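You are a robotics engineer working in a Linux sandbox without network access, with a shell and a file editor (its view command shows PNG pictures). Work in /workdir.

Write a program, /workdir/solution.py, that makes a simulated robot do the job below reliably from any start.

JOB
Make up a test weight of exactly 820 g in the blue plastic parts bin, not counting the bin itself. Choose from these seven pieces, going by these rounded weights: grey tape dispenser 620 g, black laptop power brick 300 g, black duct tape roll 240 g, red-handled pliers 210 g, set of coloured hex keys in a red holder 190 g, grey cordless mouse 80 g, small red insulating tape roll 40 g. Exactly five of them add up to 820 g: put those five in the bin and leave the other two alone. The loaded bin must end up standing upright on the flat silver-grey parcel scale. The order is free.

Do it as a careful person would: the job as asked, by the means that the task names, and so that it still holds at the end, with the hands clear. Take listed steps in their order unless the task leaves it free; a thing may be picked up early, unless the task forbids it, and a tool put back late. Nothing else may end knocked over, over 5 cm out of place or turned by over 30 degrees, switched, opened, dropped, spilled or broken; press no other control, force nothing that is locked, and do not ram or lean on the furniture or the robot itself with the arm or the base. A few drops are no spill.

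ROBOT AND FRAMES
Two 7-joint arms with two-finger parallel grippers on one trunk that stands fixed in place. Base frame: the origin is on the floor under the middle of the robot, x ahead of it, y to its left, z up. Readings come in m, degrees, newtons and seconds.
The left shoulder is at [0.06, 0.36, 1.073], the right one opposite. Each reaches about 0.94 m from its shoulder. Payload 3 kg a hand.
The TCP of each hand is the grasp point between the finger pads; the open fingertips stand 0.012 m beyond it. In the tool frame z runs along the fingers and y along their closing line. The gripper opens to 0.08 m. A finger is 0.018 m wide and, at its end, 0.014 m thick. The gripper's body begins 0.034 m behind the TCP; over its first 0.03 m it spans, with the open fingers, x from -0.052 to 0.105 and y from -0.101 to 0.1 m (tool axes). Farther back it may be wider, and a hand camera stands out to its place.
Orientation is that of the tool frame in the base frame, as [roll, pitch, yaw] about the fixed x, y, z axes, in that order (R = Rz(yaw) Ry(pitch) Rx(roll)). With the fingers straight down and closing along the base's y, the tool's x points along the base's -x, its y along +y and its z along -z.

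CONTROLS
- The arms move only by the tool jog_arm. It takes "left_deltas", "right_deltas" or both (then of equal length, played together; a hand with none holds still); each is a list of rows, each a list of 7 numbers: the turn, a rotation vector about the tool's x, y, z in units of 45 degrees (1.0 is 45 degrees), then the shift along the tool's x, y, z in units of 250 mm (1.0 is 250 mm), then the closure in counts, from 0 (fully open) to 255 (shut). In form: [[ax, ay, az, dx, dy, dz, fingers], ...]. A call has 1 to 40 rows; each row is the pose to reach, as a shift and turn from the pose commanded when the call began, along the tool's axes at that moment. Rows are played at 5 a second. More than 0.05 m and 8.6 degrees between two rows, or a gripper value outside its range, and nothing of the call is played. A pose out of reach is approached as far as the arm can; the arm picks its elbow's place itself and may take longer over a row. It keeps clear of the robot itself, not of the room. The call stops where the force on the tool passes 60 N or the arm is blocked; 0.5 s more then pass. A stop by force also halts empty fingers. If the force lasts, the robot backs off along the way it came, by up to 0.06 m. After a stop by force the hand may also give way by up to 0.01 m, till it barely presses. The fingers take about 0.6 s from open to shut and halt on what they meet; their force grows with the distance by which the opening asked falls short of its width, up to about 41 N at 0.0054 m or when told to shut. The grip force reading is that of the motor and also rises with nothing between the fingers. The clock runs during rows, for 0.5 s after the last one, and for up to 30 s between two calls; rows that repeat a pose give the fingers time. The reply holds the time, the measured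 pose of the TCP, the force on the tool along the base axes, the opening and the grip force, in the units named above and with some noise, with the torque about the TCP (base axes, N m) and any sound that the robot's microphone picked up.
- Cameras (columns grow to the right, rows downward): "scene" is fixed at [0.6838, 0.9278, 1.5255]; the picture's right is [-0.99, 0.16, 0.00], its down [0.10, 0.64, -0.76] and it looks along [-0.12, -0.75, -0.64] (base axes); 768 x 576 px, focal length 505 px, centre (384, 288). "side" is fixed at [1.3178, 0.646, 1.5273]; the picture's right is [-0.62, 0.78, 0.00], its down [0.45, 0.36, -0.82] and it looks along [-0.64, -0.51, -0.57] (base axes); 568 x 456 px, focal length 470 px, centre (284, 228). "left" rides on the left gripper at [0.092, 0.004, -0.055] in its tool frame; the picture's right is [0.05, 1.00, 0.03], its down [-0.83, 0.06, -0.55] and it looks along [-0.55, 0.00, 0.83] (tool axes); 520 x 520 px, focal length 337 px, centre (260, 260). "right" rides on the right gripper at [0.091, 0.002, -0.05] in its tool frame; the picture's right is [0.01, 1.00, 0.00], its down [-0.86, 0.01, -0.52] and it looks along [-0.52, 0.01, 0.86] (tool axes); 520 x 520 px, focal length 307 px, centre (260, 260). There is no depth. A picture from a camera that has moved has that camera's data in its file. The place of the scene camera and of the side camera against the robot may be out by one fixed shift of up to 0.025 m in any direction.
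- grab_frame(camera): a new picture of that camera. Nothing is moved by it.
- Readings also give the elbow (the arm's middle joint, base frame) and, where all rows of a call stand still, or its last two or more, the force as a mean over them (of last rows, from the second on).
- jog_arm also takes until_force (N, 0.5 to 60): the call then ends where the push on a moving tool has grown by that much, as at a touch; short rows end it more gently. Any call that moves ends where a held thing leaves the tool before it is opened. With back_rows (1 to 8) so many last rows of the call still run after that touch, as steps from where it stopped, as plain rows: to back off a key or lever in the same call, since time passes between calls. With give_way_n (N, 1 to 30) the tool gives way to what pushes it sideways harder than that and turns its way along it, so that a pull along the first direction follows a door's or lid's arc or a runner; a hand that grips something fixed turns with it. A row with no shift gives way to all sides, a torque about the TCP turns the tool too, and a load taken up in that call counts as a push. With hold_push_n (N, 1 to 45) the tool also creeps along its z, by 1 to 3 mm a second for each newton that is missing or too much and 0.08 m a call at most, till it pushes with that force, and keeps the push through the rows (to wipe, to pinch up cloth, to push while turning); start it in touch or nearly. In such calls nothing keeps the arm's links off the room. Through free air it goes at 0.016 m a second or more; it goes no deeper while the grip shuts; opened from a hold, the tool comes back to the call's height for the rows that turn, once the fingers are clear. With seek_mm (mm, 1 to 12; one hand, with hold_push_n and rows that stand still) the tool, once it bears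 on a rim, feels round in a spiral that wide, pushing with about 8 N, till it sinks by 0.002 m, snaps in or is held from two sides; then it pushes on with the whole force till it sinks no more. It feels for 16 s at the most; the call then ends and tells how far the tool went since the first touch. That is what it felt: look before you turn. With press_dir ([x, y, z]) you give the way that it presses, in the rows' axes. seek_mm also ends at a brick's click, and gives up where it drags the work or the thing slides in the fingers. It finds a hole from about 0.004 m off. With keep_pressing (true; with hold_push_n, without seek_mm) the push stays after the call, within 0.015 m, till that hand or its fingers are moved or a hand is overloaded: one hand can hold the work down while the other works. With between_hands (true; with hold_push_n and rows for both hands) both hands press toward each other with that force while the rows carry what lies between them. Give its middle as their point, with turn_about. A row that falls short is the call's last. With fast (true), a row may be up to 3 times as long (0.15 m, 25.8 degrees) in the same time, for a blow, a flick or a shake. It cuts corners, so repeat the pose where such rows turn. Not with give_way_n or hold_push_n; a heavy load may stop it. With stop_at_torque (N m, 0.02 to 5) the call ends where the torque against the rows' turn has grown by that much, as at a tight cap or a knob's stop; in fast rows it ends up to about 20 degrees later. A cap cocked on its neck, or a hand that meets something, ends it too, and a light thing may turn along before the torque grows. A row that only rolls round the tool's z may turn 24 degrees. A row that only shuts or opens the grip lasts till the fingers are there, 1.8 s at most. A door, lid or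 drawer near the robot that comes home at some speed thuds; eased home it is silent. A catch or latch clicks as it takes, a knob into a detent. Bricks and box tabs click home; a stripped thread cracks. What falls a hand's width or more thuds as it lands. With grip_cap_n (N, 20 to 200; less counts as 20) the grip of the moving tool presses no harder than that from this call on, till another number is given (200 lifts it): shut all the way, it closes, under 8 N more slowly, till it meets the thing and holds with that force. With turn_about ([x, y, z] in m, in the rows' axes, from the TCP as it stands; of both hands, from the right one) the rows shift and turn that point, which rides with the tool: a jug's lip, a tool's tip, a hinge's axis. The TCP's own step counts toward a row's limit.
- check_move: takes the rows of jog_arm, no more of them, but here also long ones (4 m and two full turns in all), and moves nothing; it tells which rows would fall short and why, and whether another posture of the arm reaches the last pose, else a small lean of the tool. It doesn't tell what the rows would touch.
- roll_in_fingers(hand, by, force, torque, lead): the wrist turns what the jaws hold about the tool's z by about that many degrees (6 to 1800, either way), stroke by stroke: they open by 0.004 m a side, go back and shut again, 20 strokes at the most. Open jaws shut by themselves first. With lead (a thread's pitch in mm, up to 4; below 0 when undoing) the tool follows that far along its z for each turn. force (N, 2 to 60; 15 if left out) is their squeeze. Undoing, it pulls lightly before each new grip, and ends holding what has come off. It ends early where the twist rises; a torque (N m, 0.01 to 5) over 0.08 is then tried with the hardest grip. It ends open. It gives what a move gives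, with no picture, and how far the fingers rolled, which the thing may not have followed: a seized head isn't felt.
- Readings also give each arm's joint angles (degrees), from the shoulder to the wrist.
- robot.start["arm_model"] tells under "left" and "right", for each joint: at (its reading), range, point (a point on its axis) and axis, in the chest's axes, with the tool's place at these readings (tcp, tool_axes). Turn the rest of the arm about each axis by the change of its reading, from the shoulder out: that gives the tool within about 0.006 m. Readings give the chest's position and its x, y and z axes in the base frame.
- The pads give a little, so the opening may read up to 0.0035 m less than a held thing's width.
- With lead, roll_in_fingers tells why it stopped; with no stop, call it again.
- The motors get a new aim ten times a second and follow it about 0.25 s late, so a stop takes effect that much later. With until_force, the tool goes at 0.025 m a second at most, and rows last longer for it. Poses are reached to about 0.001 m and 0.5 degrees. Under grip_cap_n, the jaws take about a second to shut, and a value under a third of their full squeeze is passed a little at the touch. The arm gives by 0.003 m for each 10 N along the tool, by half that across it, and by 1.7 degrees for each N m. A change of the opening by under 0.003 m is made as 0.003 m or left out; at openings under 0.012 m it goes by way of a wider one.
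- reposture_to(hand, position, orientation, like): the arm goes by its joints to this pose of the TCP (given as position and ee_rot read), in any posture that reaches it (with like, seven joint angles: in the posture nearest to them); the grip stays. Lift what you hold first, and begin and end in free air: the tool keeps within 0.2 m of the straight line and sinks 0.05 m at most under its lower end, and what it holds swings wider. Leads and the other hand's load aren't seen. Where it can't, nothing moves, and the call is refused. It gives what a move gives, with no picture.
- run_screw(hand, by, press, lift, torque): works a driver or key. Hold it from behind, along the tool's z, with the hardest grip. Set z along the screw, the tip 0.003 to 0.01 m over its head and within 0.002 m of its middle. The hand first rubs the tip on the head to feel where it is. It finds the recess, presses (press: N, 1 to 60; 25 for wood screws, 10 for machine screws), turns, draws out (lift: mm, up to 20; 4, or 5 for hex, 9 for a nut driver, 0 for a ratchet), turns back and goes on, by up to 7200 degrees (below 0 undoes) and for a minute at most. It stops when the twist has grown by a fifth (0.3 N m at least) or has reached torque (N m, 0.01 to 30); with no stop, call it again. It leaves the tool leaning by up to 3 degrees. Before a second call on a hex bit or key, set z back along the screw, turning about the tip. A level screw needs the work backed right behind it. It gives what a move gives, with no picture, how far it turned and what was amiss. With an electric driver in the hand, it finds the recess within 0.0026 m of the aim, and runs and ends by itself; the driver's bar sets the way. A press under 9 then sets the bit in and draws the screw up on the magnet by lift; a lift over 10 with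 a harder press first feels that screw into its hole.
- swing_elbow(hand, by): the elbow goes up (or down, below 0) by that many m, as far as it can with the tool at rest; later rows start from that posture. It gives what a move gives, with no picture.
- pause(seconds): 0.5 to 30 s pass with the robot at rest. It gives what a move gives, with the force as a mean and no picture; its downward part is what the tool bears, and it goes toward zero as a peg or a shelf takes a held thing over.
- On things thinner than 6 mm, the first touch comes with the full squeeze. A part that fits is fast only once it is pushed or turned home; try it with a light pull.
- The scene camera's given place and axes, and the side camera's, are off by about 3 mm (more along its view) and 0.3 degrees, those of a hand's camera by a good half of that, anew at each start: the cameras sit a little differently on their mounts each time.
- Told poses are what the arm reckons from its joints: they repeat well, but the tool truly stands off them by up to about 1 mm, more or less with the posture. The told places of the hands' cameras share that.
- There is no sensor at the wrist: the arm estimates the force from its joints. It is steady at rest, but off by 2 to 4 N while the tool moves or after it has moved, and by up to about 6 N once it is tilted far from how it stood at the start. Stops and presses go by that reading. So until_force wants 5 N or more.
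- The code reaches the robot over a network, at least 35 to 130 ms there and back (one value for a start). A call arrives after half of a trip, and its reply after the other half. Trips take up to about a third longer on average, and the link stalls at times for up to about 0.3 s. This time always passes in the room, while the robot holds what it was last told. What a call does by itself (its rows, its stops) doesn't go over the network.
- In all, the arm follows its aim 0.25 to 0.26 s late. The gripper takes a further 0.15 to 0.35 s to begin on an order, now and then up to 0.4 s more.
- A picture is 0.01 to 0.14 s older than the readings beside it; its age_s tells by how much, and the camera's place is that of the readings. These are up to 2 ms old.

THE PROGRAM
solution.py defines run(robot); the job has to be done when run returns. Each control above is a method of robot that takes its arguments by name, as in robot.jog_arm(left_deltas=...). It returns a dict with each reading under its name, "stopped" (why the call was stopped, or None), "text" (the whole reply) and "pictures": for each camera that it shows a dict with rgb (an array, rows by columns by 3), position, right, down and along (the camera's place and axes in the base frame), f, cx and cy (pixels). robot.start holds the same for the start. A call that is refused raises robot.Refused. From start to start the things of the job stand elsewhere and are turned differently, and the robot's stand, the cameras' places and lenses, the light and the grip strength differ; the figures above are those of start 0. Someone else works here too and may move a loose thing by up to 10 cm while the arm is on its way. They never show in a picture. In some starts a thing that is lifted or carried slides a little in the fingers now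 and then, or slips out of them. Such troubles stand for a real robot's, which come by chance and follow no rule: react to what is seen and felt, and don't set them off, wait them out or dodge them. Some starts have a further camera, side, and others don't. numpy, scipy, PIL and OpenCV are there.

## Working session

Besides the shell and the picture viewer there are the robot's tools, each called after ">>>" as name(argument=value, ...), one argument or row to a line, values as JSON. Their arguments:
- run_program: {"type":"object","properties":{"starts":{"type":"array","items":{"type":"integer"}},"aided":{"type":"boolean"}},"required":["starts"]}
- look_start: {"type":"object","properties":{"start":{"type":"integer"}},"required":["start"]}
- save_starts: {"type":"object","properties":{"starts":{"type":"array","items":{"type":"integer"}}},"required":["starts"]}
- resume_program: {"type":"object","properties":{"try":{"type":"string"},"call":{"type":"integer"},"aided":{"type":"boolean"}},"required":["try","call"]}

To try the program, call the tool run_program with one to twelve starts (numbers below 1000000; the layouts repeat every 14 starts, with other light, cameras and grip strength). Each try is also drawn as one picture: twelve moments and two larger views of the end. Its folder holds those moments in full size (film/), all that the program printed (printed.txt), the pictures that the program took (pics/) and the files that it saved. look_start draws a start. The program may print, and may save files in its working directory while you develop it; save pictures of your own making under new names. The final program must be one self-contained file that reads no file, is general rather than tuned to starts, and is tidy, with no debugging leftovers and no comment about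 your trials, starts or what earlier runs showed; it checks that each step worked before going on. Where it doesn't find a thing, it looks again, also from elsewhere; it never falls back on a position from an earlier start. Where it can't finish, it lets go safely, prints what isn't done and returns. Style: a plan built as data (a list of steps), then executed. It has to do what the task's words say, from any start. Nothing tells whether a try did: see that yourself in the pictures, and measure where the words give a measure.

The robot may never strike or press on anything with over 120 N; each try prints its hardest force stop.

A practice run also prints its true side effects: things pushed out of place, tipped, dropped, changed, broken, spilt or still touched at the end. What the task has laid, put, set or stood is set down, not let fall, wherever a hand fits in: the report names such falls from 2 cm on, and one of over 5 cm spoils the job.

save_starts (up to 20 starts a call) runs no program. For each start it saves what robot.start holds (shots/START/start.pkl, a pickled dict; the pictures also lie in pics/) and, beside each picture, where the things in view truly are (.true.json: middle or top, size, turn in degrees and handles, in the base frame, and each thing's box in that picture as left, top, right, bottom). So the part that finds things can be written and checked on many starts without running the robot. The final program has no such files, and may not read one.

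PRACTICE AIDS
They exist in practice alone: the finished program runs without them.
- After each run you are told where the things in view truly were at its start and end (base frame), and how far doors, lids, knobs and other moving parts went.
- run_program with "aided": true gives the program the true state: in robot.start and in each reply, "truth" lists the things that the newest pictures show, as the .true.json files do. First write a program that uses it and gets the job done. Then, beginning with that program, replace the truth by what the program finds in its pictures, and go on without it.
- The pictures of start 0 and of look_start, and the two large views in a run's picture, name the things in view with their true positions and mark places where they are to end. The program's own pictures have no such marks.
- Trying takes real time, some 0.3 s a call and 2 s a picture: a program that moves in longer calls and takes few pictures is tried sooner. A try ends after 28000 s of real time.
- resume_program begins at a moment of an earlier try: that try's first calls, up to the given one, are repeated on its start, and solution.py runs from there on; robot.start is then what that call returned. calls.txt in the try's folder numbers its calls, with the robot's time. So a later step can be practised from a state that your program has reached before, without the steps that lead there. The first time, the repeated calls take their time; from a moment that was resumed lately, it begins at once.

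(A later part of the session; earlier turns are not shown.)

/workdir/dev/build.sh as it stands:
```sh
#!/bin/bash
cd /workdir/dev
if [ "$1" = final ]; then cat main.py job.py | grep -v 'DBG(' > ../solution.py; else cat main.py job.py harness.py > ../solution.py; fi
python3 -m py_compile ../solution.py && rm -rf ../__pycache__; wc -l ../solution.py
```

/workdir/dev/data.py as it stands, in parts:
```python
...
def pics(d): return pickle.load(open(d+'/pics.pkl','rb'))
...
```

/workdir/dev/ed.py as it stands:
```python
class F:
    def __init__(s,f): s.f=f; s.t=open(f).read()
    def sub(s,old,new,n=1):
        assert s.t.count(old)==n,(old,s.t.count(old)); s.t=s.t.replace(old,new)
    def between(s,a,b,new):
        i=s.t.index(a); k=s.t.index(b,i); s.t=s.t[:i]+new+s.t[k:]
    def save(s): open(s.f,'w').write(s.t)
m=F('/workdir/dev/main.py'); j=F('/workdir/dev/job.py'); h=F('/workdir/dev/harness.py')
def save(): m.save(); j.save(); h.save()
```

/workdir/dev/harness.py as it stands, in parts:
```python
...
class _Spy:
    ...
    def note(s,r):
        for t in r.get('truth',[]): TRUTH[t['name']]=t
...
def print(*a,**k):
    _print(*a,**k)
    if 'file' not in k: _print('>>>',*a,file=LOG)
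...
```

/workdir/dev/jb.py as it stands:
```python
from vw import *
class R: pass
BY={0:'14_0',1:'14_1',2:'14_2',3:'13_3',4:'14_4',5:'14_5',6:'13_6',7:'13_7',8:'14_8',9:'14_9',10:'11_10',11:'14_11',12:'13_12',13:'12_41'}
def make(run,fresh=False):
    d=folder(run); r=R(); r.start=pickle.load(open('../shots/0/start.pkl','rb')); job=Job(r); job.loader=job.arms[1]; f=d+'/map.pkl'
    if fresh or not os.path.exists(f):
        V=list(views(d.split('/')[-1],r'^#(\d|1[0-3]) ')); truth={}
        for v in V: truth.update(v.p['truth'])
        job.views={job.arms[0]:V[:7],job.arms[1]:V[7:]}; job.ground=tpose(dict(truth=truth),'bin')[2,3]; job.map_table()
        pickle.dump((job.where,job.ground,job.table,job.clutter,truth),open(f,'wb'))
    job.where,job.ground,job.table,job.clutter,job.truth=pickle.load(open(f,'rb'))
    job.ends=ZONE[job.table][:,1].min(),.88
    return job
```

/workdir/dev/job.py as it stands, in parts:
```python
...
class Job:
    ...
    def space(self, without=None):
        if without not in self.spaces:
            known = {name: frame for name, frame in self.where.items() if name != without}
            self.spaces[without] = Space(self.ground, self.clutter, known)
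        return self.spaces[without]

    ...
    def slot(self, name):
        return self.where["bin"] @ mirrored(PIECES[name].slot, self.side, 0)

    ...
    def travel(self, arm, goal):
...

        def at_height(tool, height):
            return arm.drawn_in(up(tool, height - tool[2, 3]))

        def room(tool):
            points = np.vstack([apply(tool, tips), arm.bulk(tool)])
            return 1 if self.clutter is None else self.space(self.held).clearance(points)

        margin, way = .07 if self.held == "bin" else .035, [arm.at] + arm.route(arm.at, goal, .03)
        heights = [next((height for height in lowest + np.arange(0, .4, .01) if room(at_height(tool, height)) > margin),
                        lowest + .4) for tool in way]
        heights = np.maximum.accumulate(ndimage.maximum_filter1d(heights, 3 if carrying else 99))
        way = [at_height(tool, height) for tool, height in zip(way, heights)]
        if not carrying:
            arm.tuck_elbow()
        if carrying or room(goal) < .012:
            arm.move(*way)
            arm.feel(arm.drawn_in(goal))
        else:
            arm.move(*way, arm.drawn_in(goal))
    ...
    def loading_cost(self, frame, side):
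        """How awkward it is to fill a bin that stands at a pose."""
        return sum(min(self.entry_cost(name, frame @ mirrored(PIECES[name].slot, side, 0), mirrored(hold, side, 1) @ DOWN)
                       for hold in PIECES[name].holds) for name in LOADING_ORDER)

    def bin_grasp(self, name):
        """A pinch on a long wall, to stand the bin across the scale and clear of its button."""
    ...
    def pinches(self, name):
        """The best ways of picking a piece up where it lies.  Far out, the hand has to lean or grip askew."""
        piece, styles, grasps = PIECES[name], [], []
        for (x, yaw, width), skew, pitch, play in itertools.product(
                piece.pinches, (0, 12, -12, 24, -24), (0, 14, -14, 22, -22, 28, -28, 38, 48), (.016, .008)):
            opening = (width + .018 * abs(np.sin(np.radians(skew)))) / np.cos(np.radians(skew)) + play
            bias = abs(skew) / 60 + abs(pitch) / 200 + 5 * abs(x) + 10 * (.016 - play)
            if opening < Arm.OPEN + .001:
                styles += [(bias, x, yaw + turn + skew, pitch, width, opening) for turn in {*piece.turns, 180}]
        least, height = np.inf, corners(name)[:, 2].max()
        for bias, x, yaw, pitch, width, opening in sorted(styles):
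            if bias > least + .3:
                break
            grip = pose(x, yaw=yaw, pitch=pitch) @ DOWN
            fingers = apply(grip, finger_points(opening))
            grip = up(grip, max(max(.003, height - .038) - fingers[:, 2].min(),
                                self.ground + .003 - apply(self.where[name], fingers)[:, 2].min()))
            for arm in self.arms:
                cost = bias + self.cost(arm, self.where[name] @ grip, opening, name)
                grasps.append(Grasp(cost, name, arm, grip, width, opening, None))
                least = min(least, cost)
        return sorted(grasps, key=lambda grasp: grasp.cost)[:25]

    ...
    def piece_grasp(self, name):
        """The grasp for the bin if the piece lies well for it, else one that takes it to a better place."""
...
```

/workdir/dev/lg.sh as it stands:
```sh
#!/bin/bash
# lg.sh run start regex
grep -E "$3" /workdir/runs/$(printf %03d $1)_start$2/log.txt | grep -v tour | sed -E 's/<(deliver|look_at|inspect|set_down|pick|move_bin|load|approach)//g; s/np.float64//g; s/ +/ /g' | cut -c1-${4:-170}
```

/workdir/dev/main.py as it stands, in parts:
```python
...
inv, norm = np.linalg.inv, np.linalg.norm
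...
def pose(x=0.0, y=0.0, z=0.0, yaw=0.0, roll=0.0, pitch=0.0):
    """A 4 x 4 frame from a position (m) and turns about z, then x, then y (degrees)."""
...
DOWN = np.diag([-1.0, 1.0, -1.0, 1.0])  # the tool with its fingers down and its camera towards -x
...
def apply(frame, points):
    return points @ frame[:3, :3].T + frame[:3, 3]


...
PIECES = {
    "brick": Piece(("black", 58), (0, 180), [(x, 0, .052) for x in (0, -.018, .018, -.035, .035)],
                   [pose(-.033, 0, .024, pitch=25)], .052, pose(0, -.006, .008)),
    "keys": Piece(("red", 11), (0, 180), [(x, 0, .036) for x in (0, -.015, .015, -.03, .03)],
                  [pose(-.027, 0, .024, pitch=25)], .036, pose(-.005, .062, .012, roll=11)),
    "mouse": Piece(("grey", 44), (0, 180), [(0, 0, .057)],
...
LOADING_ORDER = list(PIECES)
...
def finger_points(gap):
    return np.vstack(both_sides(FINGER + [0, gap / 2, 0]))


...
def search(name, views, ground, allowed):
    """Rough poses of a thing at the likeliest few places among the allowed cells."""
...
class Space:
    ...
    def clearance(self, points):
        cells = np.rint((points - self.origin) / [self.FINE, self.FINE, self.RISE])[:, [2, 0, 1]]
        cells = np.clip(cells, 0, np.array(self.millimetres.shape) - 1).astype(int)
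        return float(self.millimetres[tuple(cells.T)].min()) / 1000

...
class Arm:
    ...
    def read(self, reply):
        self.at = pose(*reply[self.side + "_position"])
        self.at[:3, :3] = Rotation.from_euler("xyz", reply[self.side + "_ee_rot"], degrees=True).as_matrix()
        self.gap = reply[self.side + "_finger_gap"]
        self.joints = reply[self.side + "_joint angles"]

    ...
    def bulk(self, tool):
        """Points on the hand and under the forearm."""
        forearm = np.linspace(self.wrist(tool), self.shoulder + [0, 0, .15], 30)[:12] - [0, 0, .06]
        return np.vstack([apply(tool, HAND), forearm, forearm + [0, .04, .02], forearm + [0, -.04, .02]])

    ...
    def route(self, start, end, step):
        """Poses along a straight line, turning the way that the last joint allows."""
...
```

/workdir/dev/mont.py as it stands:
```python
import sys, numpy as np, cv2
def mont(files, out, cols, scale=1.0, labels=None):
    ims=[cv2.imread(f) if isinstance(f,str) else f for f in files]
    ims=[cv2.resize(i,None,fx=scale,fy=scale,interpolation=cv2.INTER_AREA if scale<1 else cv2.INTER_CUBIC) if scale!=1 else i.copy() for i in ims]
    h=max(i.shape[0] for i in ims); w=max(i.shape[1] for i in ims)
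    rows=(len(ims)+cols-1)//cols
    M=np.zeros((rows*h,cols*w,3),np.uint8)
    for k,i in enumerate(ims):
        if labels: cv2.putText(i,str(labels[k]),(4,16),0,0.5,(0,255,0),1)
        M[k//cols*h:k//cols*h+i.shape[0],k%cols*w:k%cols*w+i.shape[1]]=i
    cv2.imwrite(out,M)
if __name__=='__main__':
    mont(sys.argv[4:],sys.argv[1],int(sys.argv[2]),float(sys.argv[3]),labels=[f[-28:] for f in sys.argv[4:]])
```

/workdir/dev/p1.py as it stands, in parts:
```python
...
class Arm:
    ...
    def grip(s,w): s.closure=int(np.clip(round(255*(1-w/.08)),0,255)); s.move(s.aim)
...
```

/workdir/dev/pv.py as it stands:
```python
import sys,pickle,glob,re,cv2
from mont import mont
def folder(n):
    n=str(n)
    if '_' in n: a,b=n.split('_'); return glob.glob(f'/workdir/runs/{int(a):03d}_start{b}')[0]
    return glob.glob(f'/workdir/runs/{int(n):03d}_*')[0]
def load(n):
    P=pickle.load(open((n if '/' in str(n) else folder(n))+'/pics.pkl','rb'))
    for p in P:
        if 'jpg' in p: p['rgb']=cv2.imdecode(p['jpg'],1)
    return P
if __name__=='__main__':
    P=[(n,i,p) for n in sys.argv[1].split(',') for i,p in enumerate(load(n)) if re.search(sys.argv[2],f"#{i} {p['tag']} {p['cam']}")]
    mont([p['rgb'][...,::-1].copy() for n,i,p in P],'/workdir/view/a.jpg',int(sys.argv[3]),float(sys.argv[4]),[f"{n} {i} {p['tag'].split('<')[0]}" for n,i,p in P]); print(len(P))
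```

```bash
cd /workdir/dev && python3 - <<'E'
from ed import *
j.between('''        margin, way = .07 if self.held == "bin"''','''        heights = np.maximum.accumulate''','''        def safe_height(tool):
            margin = .07 if self.held == "bin" else .035
            if carrying and self.held != "bin":  # a piece may leave a tight place by edging away from it
                margin = np.clip(room(arm.at) - .003 + .15 * norm((tool - arm.at)[:2, 3]), .012, margin)
            trials = lowest + np.arange(0, .41, .01)
            return next((height for height in trials if room(at_height(tool, height)) > margin), trials[-1])

        way = [arm.at] + arm.route(arm.at, goal, .03)
        heights = [safe_height(tool) for tool in way]
''')
j.sub('''abs(pitch) / 200 + 5 * abs(x) + 10''','''abs(pitch) / 200 + 4 * abs(x) + (x / .045) ** 4 + 10''')
save()
E
./build.sh; grep -n "def travel" -A 42 job.py | tail -28; grep -h "grasp pliers.*0.045" ../runs/02[3-6]*/log.txt | cut -c1-100
```

```text
1411 ../solution.py
134-            points = np.vstack([apply(tool, tips), arm.bulk(tool)])
135-            return 1 if self.clutter is None else self.space(self.held).clearance(points)
136-
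137-        def safe_height(tool):
138-            margin = .07 if self.held == "bin" else .035
139-            if carrying and self.held != "bin":  # a piece may leave a tight place by edging away from it
140-                margin = np.clip(room(arm.at) - .003 + .15 * norm((tool - arm.at)[:2, 3]), .012, margin)
141-            trials = lowest + np.arange(0, .41, .01)
142-            return next((height for height in trials if room(at_height(tool, height)) > margin), trials[-1])
143-
144-        way = [arm.at] + arm.route(arm.at, goal, .03)
145-        heights = [safe_height(tool) for tool in way]
146-        heights = np.maximum.accumulate(ndimage.maximum_filter1d(heights, 3 if carrying else 99))
147-        way = [at_height(tool, height) for tool, height in zip(way, heights)]
148-        if not carrying:
149-            arm.tuck_elbow()
150-        if carrying or room(goal) < .012:
151-            arm.move(*way)
152-            arm.feel(arm.drawn_in(goal))
153-        else:
154-            arm.move(*way, arm.drawn_in(goal))
155-
156-    # -- looking
157-
158-    def tour(self, arm):
159-        """Pictures from all round an arm's half of the table."""
160-        views = []
161-        for place in SURVEY[arm.side]:
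  ## grasp pliers  1.149 left [0.045 0.    0.017] [156.   0. -22.] 0.049 (array([ 0.68 , -0.096]), 9
  ## grasp pliers  0.696 left [0.045 0.    0.015] [-0.  0.  0.] 0.039 (array([0.68, 0.  ]), -60)
  ## grasp pliers  193.087 left [0.045 0.    0.018] [-24.   0.  48.] 0.049 (array([ 0.52 , -0.064]),
  ## grasp pliers  1.027 left [0.045 0.    0.018] [-0.  0. 38.] 0.039 (array([ 0.68, -0.16]), 150)
  ## grasp pliers  0.528 left [0.045 0.    0.015] [-0.  0.  0.] 0.039 (array([0.648, 0.032]), -60)
  ## grasp pliers  0.584 left [0.045 0.    0.015] [-0.  0.  0.] 0.039 (array([0.648, 0.032]), -60)
  ## grasp pliers  0.584 left [0.045 0.    0.015] [-0.  0.  0.] 0.039 (array([0.648, 0.032]), -60)
```

```bash
cd /workdir/dev && grep -h -B1 "grasp pliers.*0.045" ../runs/025*/log.txt | cut -c1-100; cat > a5.py <<'E'
from jb import *
for run,p in [('23_121',(.784,.34,-112)),('26_141',(.622,.343,-33)),('25_135',None)]:
    job=make(run,True); job.note('bin',job.bin_grasp('bin').goal)
    job.side=min((1,-1),key=lambda s:job.loading_cost(job.where['bin'],s))
    for n in LOADING_ORDER[:4]: job.note(n,job.slot(n)); job.loaded.append(n)
    if p is None:
        L=open(folder(run)+'/log.txt').read().split('\n'); i=[k for k,l in enumerate(L) if re.search('grasp pliers.*0.045',l)][0]; m=re.search(r'at \[(.*?)\] (\S+)',L[i-1]); p=(*map(float,m[1].split()[:2]),float(m[2]))
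    job.note('pliers',pose(p[0],p[1],job.ground,p[2])); P=PIECES['pliers']
    def show(g): 
        T=job.where['pliers']@g.grip
        return 'cost %.2f x %.3f'%(g.cost,g.grip[0,3]),Rotation.from_matrix((g.grip@DOWN)[:3,:3]).as_euler('ZXY',degrees=True).round(),'open %.3f'%g.opening,'clear',job.space('pliers').clearance(g.arm.bulk(T)),job.space('pliers').clearance(apply(T,finger_points(g.opening)))
    print(run,'chosen',*show(job.piece_grasp('pliers')))
    for q in P.pinches:
        PIECES['pliers']=P._replace(pinches=[q]); print('    ',*show(job.pinches('pliers')[0]))
    PIECES['pliers']=P
E
python3 a5.py
```

```text
  ## inspect pliers at [0.783 0.336 0.772] -113 err [ 0.3 -0.7  0.8] -0 1.577
  ## grasp pliers  1.027 left [0.045 0.    0.018] [-0.  0. 38.] 0.039 (array([ 0.68, -0.16]), 150)
23_121 chosen cost 1.29 x -0.005 [-24.   0.  38.] open 0.074 clear 0.013 0.019
     cost 0.81 x -0.005 [-24.   0.  48.] open 0.074 clear 0.019 0.017
     cost 1.65 x -0.025 [-24.   0.  38.] open 0.080 clear 0.002 0.01
     cost 1.78 x 0.045 [-24.   0.  38.] open 0.049 clear 0.025 0.049
26_141 chosen cost 0.55 x -0.005 [-0.  0. 28.] open 0.062 clear 0.018 0.065
     cost 0.22 x -0.005 [-0.  0. 38.] open 0.062 clear 0.022 0.062
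     cost 0.49 x -0.025 [-0.  0. 38.] open 0.067 clear 0.017 0.049
     cost 1.18 x 0.045 [-0.  0.  0.] open 0.039 clear 0.024 0.079
25_135 chosen cost 1.16 x -0.005 [-24.   0.  38.] open 0.074 clear 0.017 0.023
     cost 0.73 x -0.005 [-24.   0.  38.] open 0.074 clear 0.017 0.023
     cost 1.16 x -0.025 [-24.   0.  48.] open 0.080 clear 0.013 0.01
     cost 1.59 x 0.045 [-0.  0. 28.] open 0.039 clear 0.012 0.056
```

>>> run_program(
  starts=[121,135,141,148,149,150,151,152],
  aided=true,
)

```text
start 121: the program ran to its end; ended at 1125 s after 513 calls; force stops 0; side effects: none; picture: runs/027_start121/film.png
truly, at the start (base frame, m): laptop power brick middle [0.73, 0.466, 0.785], turned 12.0 degrees; parts bin middle [0.7, -0.162, 0.834], turned -169.0 degrees; hex key set middle [0.819, 0.099, 0.786], turned 162.0 degrees; pliers middle [0.775, 0.34, 0.779], turned -113.0 degrees; cordless mouse middle [0.655, 0.148, 0.79], turned 133.0 degrees; insulating tape middle [0.606, 0.018, 0.781], turned 66.0 degrees; parcel scale middle [0.733, -0.445, 0.781], turned 102.0 degrees; parcel scale tare button middle [0.805, -0.374, 0.791], slid to -0.0 (shut 0.0, open 0.002); duct tape middle [0.873, -0.043, 0.796], turned -46.0 degrees; sixteen amp breaker lever middle [0.9, 0.402, 0.856], turned to -35.0 degrees (shut -35.0, open 35.0)
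truly, at the end (base frame, m): laptop power brick middle [0.719, -0.453, 0.807], turned -168.0 degrees; parts bin middle [0.718, -0.447, 0.852], turned -169.0 degrees; hex key set middle [0.7, -0.386, 0.808], turned 10.0 degrees; pliers middle [0.751, -0.476, 0.831], turned -99.0 degrees; cordless mouse middle [0.711, -0.432, 0.839], turned -78.0 degrees; insulating tape middle [0.669, -0.377, 0.831], turned -95.0 degrees; parcel scale middle [0.733, -0.445, 0.781], turned 102.0 degrees; mug middle [0.636, 0.62, 0.819], turned 102.0 degrees
truly, parts that move: parcel scale tare button slides from 0 (shut) to 2 (open) mm: -0 at the start, -0 to -0 on the way, -0 at the end; sixteen amp breaker lever turns from -35 (shut) to 35 (open) degrees: -35 at the start, -35 to -35 on the way, -35 at the end
Trying to put the hex keys in the bin: it slipped out of the fingers.
Trying to put the insulating tape in the bin: it slipped out of the fingers.
Trying to put the pliers in the bin: it slipped out of the fingers.
Trying to put the pliers in the bin: it slipped out of the fingers.
Trying to put the pliers in the bin: it slipped out of the fingers.
The bin stands on the scale with the five pieces in it.

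start 135: the program ran to its end; ended at 900 s after 409 calls; force stops 0; side effects: marker was pushed out of place; rail board was pushed out of place; return card was pushed out of place; picture: runs/027_start135/film.png
truly, at the start (base frame, m): laptop power brick middle [0.73, 0.466, 0.785], turned 12.0 degrees; parts bin middle [0.7, -0.162, 0.834], turned -169.0 degrees; hex key set middle [0.819, 0.099, 0.786], turned 162.0 degrees; pliers middle [0.775, 0.34, 0.779], turned -113.0 degrees; cordless mouse middle [0.655, 0.148, 0.79], turned 133.0 degrees; insulating tape middle [0.606, 0.018, 0.781], turned 66.0 degrees; parcel scale middle [0.733, -0.445, 0.781], turned 102.0 degrees; parcel scale tare button middle [0.805, -0.374, 0.791], slid to -0.0 (shut 0.0, open 0.002)
truly, at the end (base frame, m): laptop power brick middle [0.72, -0.455, 0.807], turned -168.0 degrees; parts bin middle [0.719, -0.447, 0.852], turned -169.0 degrees; hex key set middle [0.701, -0.39, 0.808], turned 12.0 degrees; pliers middle [0.716, -0.486, 0.847], turned -79.0 degrees; cordless mouse middle [0.72, -0.45, 0.839], turned -76.0 degrees; insulating tape middle [0.673, -0.394, 0.831], turned -3.0 degrees; parcel scale middle [0.733, -0.445, 0.781], turned 102.0 degrees; mug middle [0.636, 0.62, 0.819], turned 102.0 degrees
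truly, parts that move: parcel scale tare button slides from 0 (shut) to 2 (open) mm: -0 at the start, -0 to -0 on the way, -0 at the end; sixteen amp breaker lever turns from -35 (shut) to 35 (open) degrees: -35 at the start, -35 to -35 on the way, -35 at the end
Trying to put the power brick in the bin: the power brick did not go down into the bin.
Trying to put the mouse in the bin: it slipped out of the fingers.
The bin stands on the scale with the five pieces in it.

start 141: the program ran to its end; ended at 857 s after 394 calls; force stops 0; side effects: none; picture: runs/027_start141/film.png
truly, at the start (base frame, m): laptop power brick middle [0.769, 0.183, 0.8], turned -157.0 degrees; parts bin middle [0.673, -0.136, 0.849], turned 104.0 degrees; hex key set middle [0.648, 0.246, 0.8], turned 29.0 degrees; pliers middle [0.662, 0.326, 0.794], turned 8.0 degrees; cordless mouse middle [0.686, 0.59, 0.804], turned -20.0 degrees; insulating tape middle [0.624, 0.095, 0.796], turned 70.0 degrees; parcel scale middle [0.775, -0.369, 0.795], turned -136.0 degrees; lid middle [0.541, 0.439, 0.996], turned -81.0 degrees; water bottle middle [0.541, 0.439, 0.893], turned -81.0 degrees; parcel scale tare button middle [0.676, -0.346, 0.805], slid to -0.0 (shut 0.0, open 0.002); light bulb box middle [0.953, -0.131, 0.845], turned 139.0 degrees; sixteen amp breaker lever middle [0.757, 0.464, 0.87], turned to -35.0 degrees (shut -35.0, open 35.0)
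truly, at the end (base frame, m): laptop power brick middle [0.781, -0.379, 0.822], turned 134.0 degrees; parts bin middle [0.786, -0.375, 0.867], turned 134.0 degrees; hex key set middle [0.832, -0.337, 0.822], turned -45.0 degrees; pliers middle [0.754, -0.391, 0.857], turned -136.0 degrees; cordless mouse middle [0.79, -0.375, 0.854], turned 43.0 degrees; insulating tape middle [0.851, -0.356, 0.846], turned 104.0 degrees; parcel scale middle [0.775, -0.369, 0.795], turned -136.0 degrees; lid middle [0.541, 0.439, 0.996], turned -81.0 degrees; water bottle middle [0.541, 0.439, 0.893], turned -81.0 degrees; sixteen amp breaker lever middle [0.757, 0.464, 0.87], turned to -35.0 degrees (shut -35.0, open 35.0); parcel scale tare button middle [0.676, -0.346, 0.805], slid to -0.0 (shut 0.0, open 0.002)
truly, parts that move: parcel scale tare button slides from 0 (shut) to 2 (open) mm: -0 at the start, -0 to -0 on the way, -0 at the end; sixteen amp breaker lever turns from -35 (shut) to 35 (open) degrees: -35 at the start, -35 to -35 on the way, -35 at the end
Trying to put the hex keys in the bin: it slipped out of the fingers.
Trying to put the pliers in the bin: it slipped out of the fingers.
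The bin stands on the scale with the five pieces in it.

start 148: the program ran to its end; ended at 803 s after 370 calls; force stops 0; side effects: none; picture: runs/027_start148/film.png
truly, at the start (base frame, m): laptop power brick middle [0.719, 0.417, 0.784], turned -56.0 degrees; parts bin middle [0.675, -0.214, 0.833], turned -89.0 degrees; hex key set middle [0.682, 0.201, 0.784], turned -146.0 degrees; pliers middle [0.713, 0.314, 0.778], turned -16.0 degrees; cordless mouse middle [0.759, -0.025, 0.788], turned -126.0 degrees; insulating tape middle [0.603, 0.012, 0.78], turned -162.0 degrees; parcel scale middle [0.748, -0.448, 0.779], turned 0.0 degrees
truly, at the end (base frame, m): laptop power brick middle [0.739, -0.436, 0.806], turned 91.0 degrees; parts bin middle [0.746, -0.436, 0.851], turned 90.0 degrees; hex key set middle [0.807, -0.441, 0.806], turned -89.0 degrees; pliers middle [0.707, -0.428, 0.846], turned -179.0 degrees; cordless mouse middle [0.741, -0.443, 0.838], turned -179.0 degrees; insulating tape middle [0.806, -0.468, 0.83], turned -152.0 degrees; parcel scale middle [0.748, -0.448, 0.779], turned 0.0 degrees; light bulb box middle [0.635, 0.636, 0.829], turned 28.0 degrees
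truly, parts that move: sixteen amp breaker lever turns from -35 (shut) to 35 (open) degrees: -35 at the start, -35 to -35 on the way, -35 at the end; parcel scale tare button slides from 0 (shut) to 2 (open) mm: -0 at the start, -0 to -0 on the way, -0 at the end
Trying to put the power brick in the bin: the fingers missed the power brick.
Trying to put the hex keys in the bin: it slipped out of the fingers.
The bin stands on the scale with the five pieces in it.

start 149: the program ran to its end; ended at 638 s after 275 calls; force stops 0; side effects: none; picture: runs/027_start149/film.png
truly, at the start (base frame, m): laptop power brick middle [0.73, 0.466, 0.785], turned 12.0 degrees; parts bin middle [0.7, -0.162, 0.834], turned -169.0 degrees; hex key set middle [0.819, 0.099, 0.786], turned 162.0 degrees; pliers middle [0.776, 0.34, 0.779], turned -113.0 degrees; cordless mouse middle [0.655, 0.148, 0.79], turned 133.0 degrees; insulating tape middle [0.606, 0.018, 0.781], turned 66.0 degrees; parcel scale middle [0.732, -0.445, 0.781], turned 102.0 degrees; sixteen amp breaker lever middle [0.9, 0.402, 0.856], turned to -35.0 degrees (shut -35.0, open 35.0); mug middle [0.637, 0.62, 0.819], turned 102.0 degrees
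truly, at the end (base frame, m): laptop power brick middle [0.72, -0.458, 0.807], turned -167.0 degrees; parts bin middle [0.719, -0.453, 0.852], turned -168.0 degrees; hex key set middle [0.699, -0.394, 0.808], turned 12.0 degrees; pliers middle [0.72, -0.493, 0.85], turned -81.0 degrees; cordless mouse middle [0.721, -0.461, 0.839], turned -77.0 degrees; insulating tape middle [0.678, -0.402, 0.831], turned -2.0 degrees; parcel scale middle [0.732, -0.445, 0.781], turned 102.0 degrees; mug middle [0.637, 0.62, 0.819], turned 102.0 degrees
truly, parts that move: sixteen amp breaker lever turns from -35 (shut) to 35 (open) degrees: -35 at the start, -35 to -35 on the way, -35 at the end; parcel scale tare button slides from 0 (shut) to 2 (open) mm: -0 at the start, -0 to -0 on the way, -0 at the end
The bin stands on the scale with the five pieces in it.

start 150: the program ran to its end; ended at 663 s after 299 calls; force stops 0; side effects: none; picture: runs/027_start150/film.png
truly, at the start (base frame, m): laptop power brick middle [0.655, 0.178, 0.804], turned 10.0 degrees; parts bin middle [0.673, -0.229, 0.852], turned -168.0 degrees; hex key set middle [0.75, 0.057, 0.804], turned 112.0 degrees; pliers middle [0.7, 0.339, 0.798], turned -37.0 degrees; cordless mouse middle [0.716, 0.482, 0.808], turned -7.0 degrees; insulating tape middle [0.607, 0.089, 0.799], turned 93.0 degrees; parcel scale middle [0.695, -0.476, 0.799], turned 103.0 degrees; sixteen amp breaker lever middle [0.831, 0.401, 0.874], turned to -35.0 degrees (shut -35.0, open 35.0); mug middle [0.879, -0.226, 0.837], turned 57.0 degrees; duct tape middle [0.873, -0.08, 0.814], turned -32.0 degrees; sixteen amp breaker middle [0.838, 0.408, 0.836], turned 47.0 degrees; parcel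 scale tare button middle [0.766, -0.402, 0.809], slid to -0.0 (shut 0.0, open 0.002)
truly, at the end (base frame, m): laptop power brick middle [0.678, -0.475, 0.826], turned -166.0 degrees; parts bin middle [0.677, -0.467, 0.87], turned -167.0 degrees; hex key set middle [0.658, -0.411, 0.826], turned 12.0 degrees; pliers middle [0.688, -0.499, 0.86], turned -83.0 degrees; cordless mouse middle [0.67, -0.46, 0.857], turned -69.0 degrees; insulating tape middle [0.63, -0.411, 0.849], turned 25.0 degrees; parcel scale middle [0.695, -0.476, 0.799], turned 103.0 degrees
truly, parts that move: sixteen amp breaker lever turns from -35 (shut) to 35 (open) degrees: -35 at the start, -35 to -35 on the way, -35 at the end; parcel scale tare button slides from 0 (shut) to 2 (open) mm: -0 at the start, -0 to -0 on the way, -0 at the end
The bin stands on the scale with the five pieces in it.

start 151: the program ran to its end; ended at 1218 s after 578 calls; force stops 0; side effects: none; picture: runs/027_start151/film.png
truly, at the start (base frame, m): laptop power brick middle [0.785, 0.126, 0.803], turned 41.0 degrees; parts bin middle [0.702, -0.141, 0.852], turned 60.0 degrees; hex key set middle [0.73, 0.434, 0.803], turned -124.0 degrees; pliers middle [0.713, 0.286, 0.797], turned -147.0 degrees; cordless mouse middle [0.727, 0.203, 0.807], turned -75.0 degrees; insulating tape middle [0.653, 0.081, 0.799], turned -86.0 degrees; parcel scale middle [0.739, -0.42, 0.798], turned -139.0 degrees; lid middle [0.716, 0.628, 0.999], turned -106.0 degrees; sixteen amp breaker lever middle [0.898, 0.439, 0.873], turned to -35.0 degrees (shut -35.0, open 35.0)
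truly, at the end (base frame, m): laptop power brick middle [0.744, -0.436, 0.825], turned 131.0 degrees; parts bin middle [0.749, -0.432, 0.87], turned 131.0 degrees; hex key set middle [0.791, -0.387, 0.825], turned -49.0 degrees; pliers middle [0.715, -0.449, 0.863], turned -138.0 degrees; cordless mouse middle [0.742, -0.427, 0.857], turned 47.0 degrees; insulating tape middle [0.78, -0.362, 0.849], turned 145.0 degrees; parcel scale middle [0.739, -0.42, 0.798], turned -139.0 degrees; lid middle [0.716, 0.628, 0.999], turned -106.0 degrees; pen pot middle [0.585, 0.566, 0.838], turned -157.0 degrees; parcel scale tare button middle [0.641, -0.392, 0.808], slid to -0.0 (shut 0.0, open 0.002); water bottle middle [0.716, 0.628, 0.896], turned -106.0 degrees
truly, parts that move: sixteen amp breaker lever turns from -35 (shut) to 35 (open) degrees: -35 at the start, -35 to -35 on the way, -35 at the end; parcel scale tare button slides from 0 (shut) to 2 (open) mm: -0 at the start, -0 to -0 on the way, -0 at the end
Trying to put the hex keys in the bin: it slipped out of the fingers.
Trying to put the hex keys in the bin: it slipped out of the fingers.
Trying to put the mouse in the bin: it slipped out of the fingers.
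Trying to put the mouse in the bin: it slipped out of the fingers.
Trying to put the mouse in the bin: it slipped out of the fingers.
The bin stands on the scale with the five pieces in it.

start 152: the program ran to its end; ended at 647 s after 287 calls; force stops 0; side effects: none; picture: runs/027_start152/film.png
truly, at the start (base frame, m): laptop power brick middle [0.734, 0.116, 0.794], turned 148.0 degrees; parts bin middle [0.68, -0.063, 0.843], turned -70.0 degrees; hex key set middle [0.718, 0.307, 0.794], turned 10.0 degrees; pliers middle [0.682, 0.383, 0.788], turned 7.0 degrees; cordless mouse middle [0.575, 0.497, 0.798], turned 115.0 degrees; insulating tape middle [0.555, 0.152, 0.79], turned 49.0 degrees; parcel scale middle [0.75, -0.343, 0.789], turned 15.0 degrees
truly, at the end (base frame, m): laptop power brick middle [0.739, -0.334, 0.816], turned 105.0 degrees; parts bin middle [0.745, -0.331, 0.861], turned 106.0 degrees; hex key set middle [0.803, -0.32, 0.816], turned -74.0 degrees; pliers middle [0.709, -0.309, 0.843], turned -148.0 degrees; cordless mouse middle [0.749, -0.346, 0.847], turned 0.0 degrees; insulating tape middle [0.812, -0.344, 0.84], turned 55.0 degrees; parcel scale middle [0.75, -0.343, 0.789], turned 15.0 degrees
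truly, parts that move: sixteen amp breaker lever turns from -35 (shut) to 35 (open) degrees: -35 at the start, -35 to -35 on the way, -35 at the end; parcel scale tare button slides from 0 (shut) to 2 (open) mm: -0 at the start, -0 to -0 on the way, -0 at the end
The bin stands on the scale with the five pieces in it.
```

```bash
cd /workdir/dev && cat > mv.py <<'E'
import pickle,sys
from pv import folder
P=pickle.load(open(folder(sys.argv[1])+'/pics.pkl','rb')); last={}
for i,p in enumerate(P):
    for n,t in p['truth'].items():
        if n in ('parts bin','laptop power brick','hex key set','pliers','cordless mouse','insulating tape'): continue
        k=t['centre']
        if n in last and max(abs(a-b) for a,b in zip(k,last[n]))>.0025: print(sys.argv[1],'pic',i,'call',p['call'],p['tag'],n,last[n],k); last[n]=k
        last.setdefault(n,k)
E
python3 mv.py 27_135; ./lg.sh 27 135 "## grasp|>>>" 130; grep -B12 "did not go down" ../runs/027_start135/log.txt | sed -E 's/ J \[[^]]*\]//; s/ +/ /g' | cut -c1-150; grep -B8 "missed" ../runs/027_start148/log.txt | sed -E 's/ J \[[^]]*\]//; s/ +/ /g' | cut -c1-150
```

```text
27_135 pic 4 call 13 tour<survey  screw terminal [0.793, 0.598, 0.779] [0.904, 0.61, 0.779]
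27_135 pic 5 call 15 tour<survey  screw terminal [0.904, 0.61, 0.779] [0.824, 0.533, 0.779]
27_135 pic 14 call 43 look_at<inspect<move_bin scale screw terminal [0.824, 0.533, 0.779] [0.897, 0.545, 0.779]
27_135 pic 23 call 73 tour<survey<move_bin  screw terminal [0.897, 0.545, 0.779] [0.793, 0.598, 0.779]
27_135 pic 24 call 75 tour<survey<move_bin  screw terminal [0.793, 0.598, 0.779] [0.904, 0.61, 0.779]
27_135 pic 25 call 77 tour<survey<move_bin  screw terminal [0.904, 0.61, 0.779] [0.824, 0.533, 0.779]
27_135 pic 35 call 108 look_at<inspect<approach brick screw terminal [0.824, 0.533, 0.779] [0.904, 0.61, 0.779]
27_135 pic 37 call 113 pick<load brick screw terminal [0.904, 0.61, 0.779] [0.897, 0.545, 0.779]
27_135 pic 49 call 159 tour<survey  screw terminal [0.897, 0.545, 0.779] [0.793, 0.598, 0.779]
27_135 pic 50 call 161 tour<survey  screw terminal [0.793, 0.598, 0.779] [0.904, 0.61, 0.779]
27_135 pic 51 call 163 tour<survey  screw terminal [0.904, 0.61, 0.779] [0.824, 0.533, 0.779]
27_135 pic 84 call 267 tour<survey  screw terminal [0.824, 0.533, 0.779] [0.793, 0.598, 0.779]
27_135 pic 85 call 269 tour<survey  screw terminal [0.793, 0.598, 0.779] [0.904, 0.61, 0.779]
27_135 pic 86 call 271 tour<survey  screw terminal [0.904, 0.61, 0.779] [0.824, 0.533, 0.779]
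27_135 pic 108 call 342 look_at<inspect<approach pliers screw terminal [0.824, 0.533, 0.779] [0.793, 0.598, 0.779]
27_135 pic 110 call 347 pick<load pliers sixteen amp breaker lever [0.9, 0.402, 0.856] [1.018, 0.403, 0.856]
27_135 pic 110 call 347 pick<load pliers sixteen amp breaker [0.91, 0.404, 0.818] [1.027, 0.4, 0.818]
27_135 pic 110 call 347 pick<load pliers breaker rail board [0.92, 0.345, 0.78] [1.008, 0.343, 0.78]
27_135 pic 110 call 347 pick<load pliers marker pen [1.033, 0.308, 0.781] [1.136, 0.263, 0.78]
 ## grasp bin 0.031 right [0.073 0. 0.097] [90. 0. 0.] 0.05 (array([ 0.719, -0.447]), 12)
 ## grasp brick 0.308 left [0. 0. 0.015] [-0. 0. 0.] 0.068 (array([ 0.68 , -0.064]), -120)
 ## grasp brick 0.0 right [ 0.033 -0. 0.024] [180. 0. 25.] 0.068 None
>>> Trying to put the power brick in the bin: the power brick did not go down into the bin.
 ## grasp brick 0.0 right [ 0.033 -0. 0.024] [180. 0. 25.] 0.068 None
 ## grasp keys 0.381 left [0. 0. 0.017] [180. 0. -14.] 0.052 (array([ 0.68 , -0.096]), 90)
 ## grasp keys 0.0 right [-0.027 0. 0.024] [-0. 0. 25.] 0.052 None
 ## grasp mouse 0.075 right [ 0.008 -0. 0.018] [180. 0. 22.] 0.073 None
>>> Trying to put the mouse in the bin: it slipped out of the fingers.
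 ## grasp mouse 0.073 right [ 0.008 -0. 0.018] [180. 0. 22.] 0.073 None
 ## grasp tape 0.0 right [0. 0. 0.018] [80. 0. 16.] 0.078 None
 ## grasp pliers 1.215 left [-0.005 0. 0.018] [-24. 0. 38.] 0.074 (array([0.68 , 0.032]), -60)
 ## grasp pliers 0.32 right [-0.005 0. 0.015] [180. 0. 0.] 0.062 (array([ 0.68 , -0.128]), -90)
 ## grasp pliers 0.0 right [-0.066 0. 0.016] [180. 0. 30.] 0.07 None
>>> The bin stands on the scale with the five pieces in it.
 ## hover brick at [ 0.678 -0.069 0.772] -120 err [-1.9 -3.7 0.8] -0 0.002 1.884 1.757
130 t326 r pick<load brick [663.1, -94.7, 795.7] F [-0.6, 0.0, 0.4] gap 0.0678 0.1 E249 
131 t328 r pick<load brick [662.9, -94.5, 795.8] F [-1.7, -1.7, 1.1] gap 0.0528 60.0 E249 
132 pic#42 r pick<load brick true in tool [-27.2, 1.7, -24.5] yaw 177 tilt 0 at [0.644, -0.124, 0.785] -123.0
133 t330 r lift<put_in<load brick [663.1, -95.1, 825.1] F [-0.1, -1.9, -4.2] gap 0.0528 60.0 E255 
134 pic#43 r lift<put_in<load brick true in tool [-27.2, 2.2, -23.6] yaw 177 tilt 0 at [0.644, -0.124, 0.815] -123.0
135 t334 r travel<deliver<put_in brick [686.5, -459.7, 975.3] F [-0.7, -1.3, -3.0] gap 0.0528 59.3 E393 
136 t335 r travel<deliver<put_in brick [686.9, -459.5, 980.1] F [-0.5, -1.4, -2.6] gap 0.0528 59.6 E393 
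137 pic#44 r deliver<put_in<load brick true in tool [-27.7, 1.5, -24.1] yaw 177 tilt 0 at [0.652, -0.465, 0.97] -172.0
138 t338 r deliver<put_in<load brick [687.6, -459.3, 937.4] F [0.7, -0.9, -2.9] gap 0.0525 58.2 E395 STOP stopped in row 11 (right hand): the forc
139 t339 r deliver<put_in<load brick [686.7, -459.3, 937.0] F [-0.6, -0.7, -1.4] gap 0.0525 57.9 E396 STOP stopped in row 3 (right hand): the force
 ## short brick 0.115
>>> Trying to put the power brick in the bin: the power brick did not go down into the bin.
 ## grasp brick 0.004 right [ 0.033 -0. 0.024] [180. 0. 25.] 0.068 None
127 t311 r travel<approach<load brick [644.3, -128.0, 854.9] F [0.0, 0.7, 1.3] gap 0.0678 0.1 E295 
128 pic#41 r approach<load brick true in tool [61.4, -1.0, -49.6] yaw -0 tilt 0 at [0.679, -0.129, 0.784] 0.0
 ## hover brick at [ 0.675 -0.129 0.771] -180 err [-3.5 0.4 0.6] -180 0.002 1.999 2.033
129 t315 r pick<load brick [644.3, -128.6, 795.2] F [-0.5, 0.5, 1.0] gap 0.0678 0.1 E290 
130 t316 r pick<load brick [644.3, -128.6, 795.2] F [-0.6, 0.4, 1.0] gap 0.0 32.6 E290 
131 pic#42 r pick<load brick true in tool [6.7, -79.5, -8.5] yaw 2 tilt 0 at [0.647, -0.208, 0.784] 2.0
132 t318 r pick<load brick [644.3, -128.6, 795.2] F [-0.6, 0.4, 0.9] gap 0.0678 0.0 E290 
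>>> Trying to put the power brick in the bin: the fingers missed the power brick.
```

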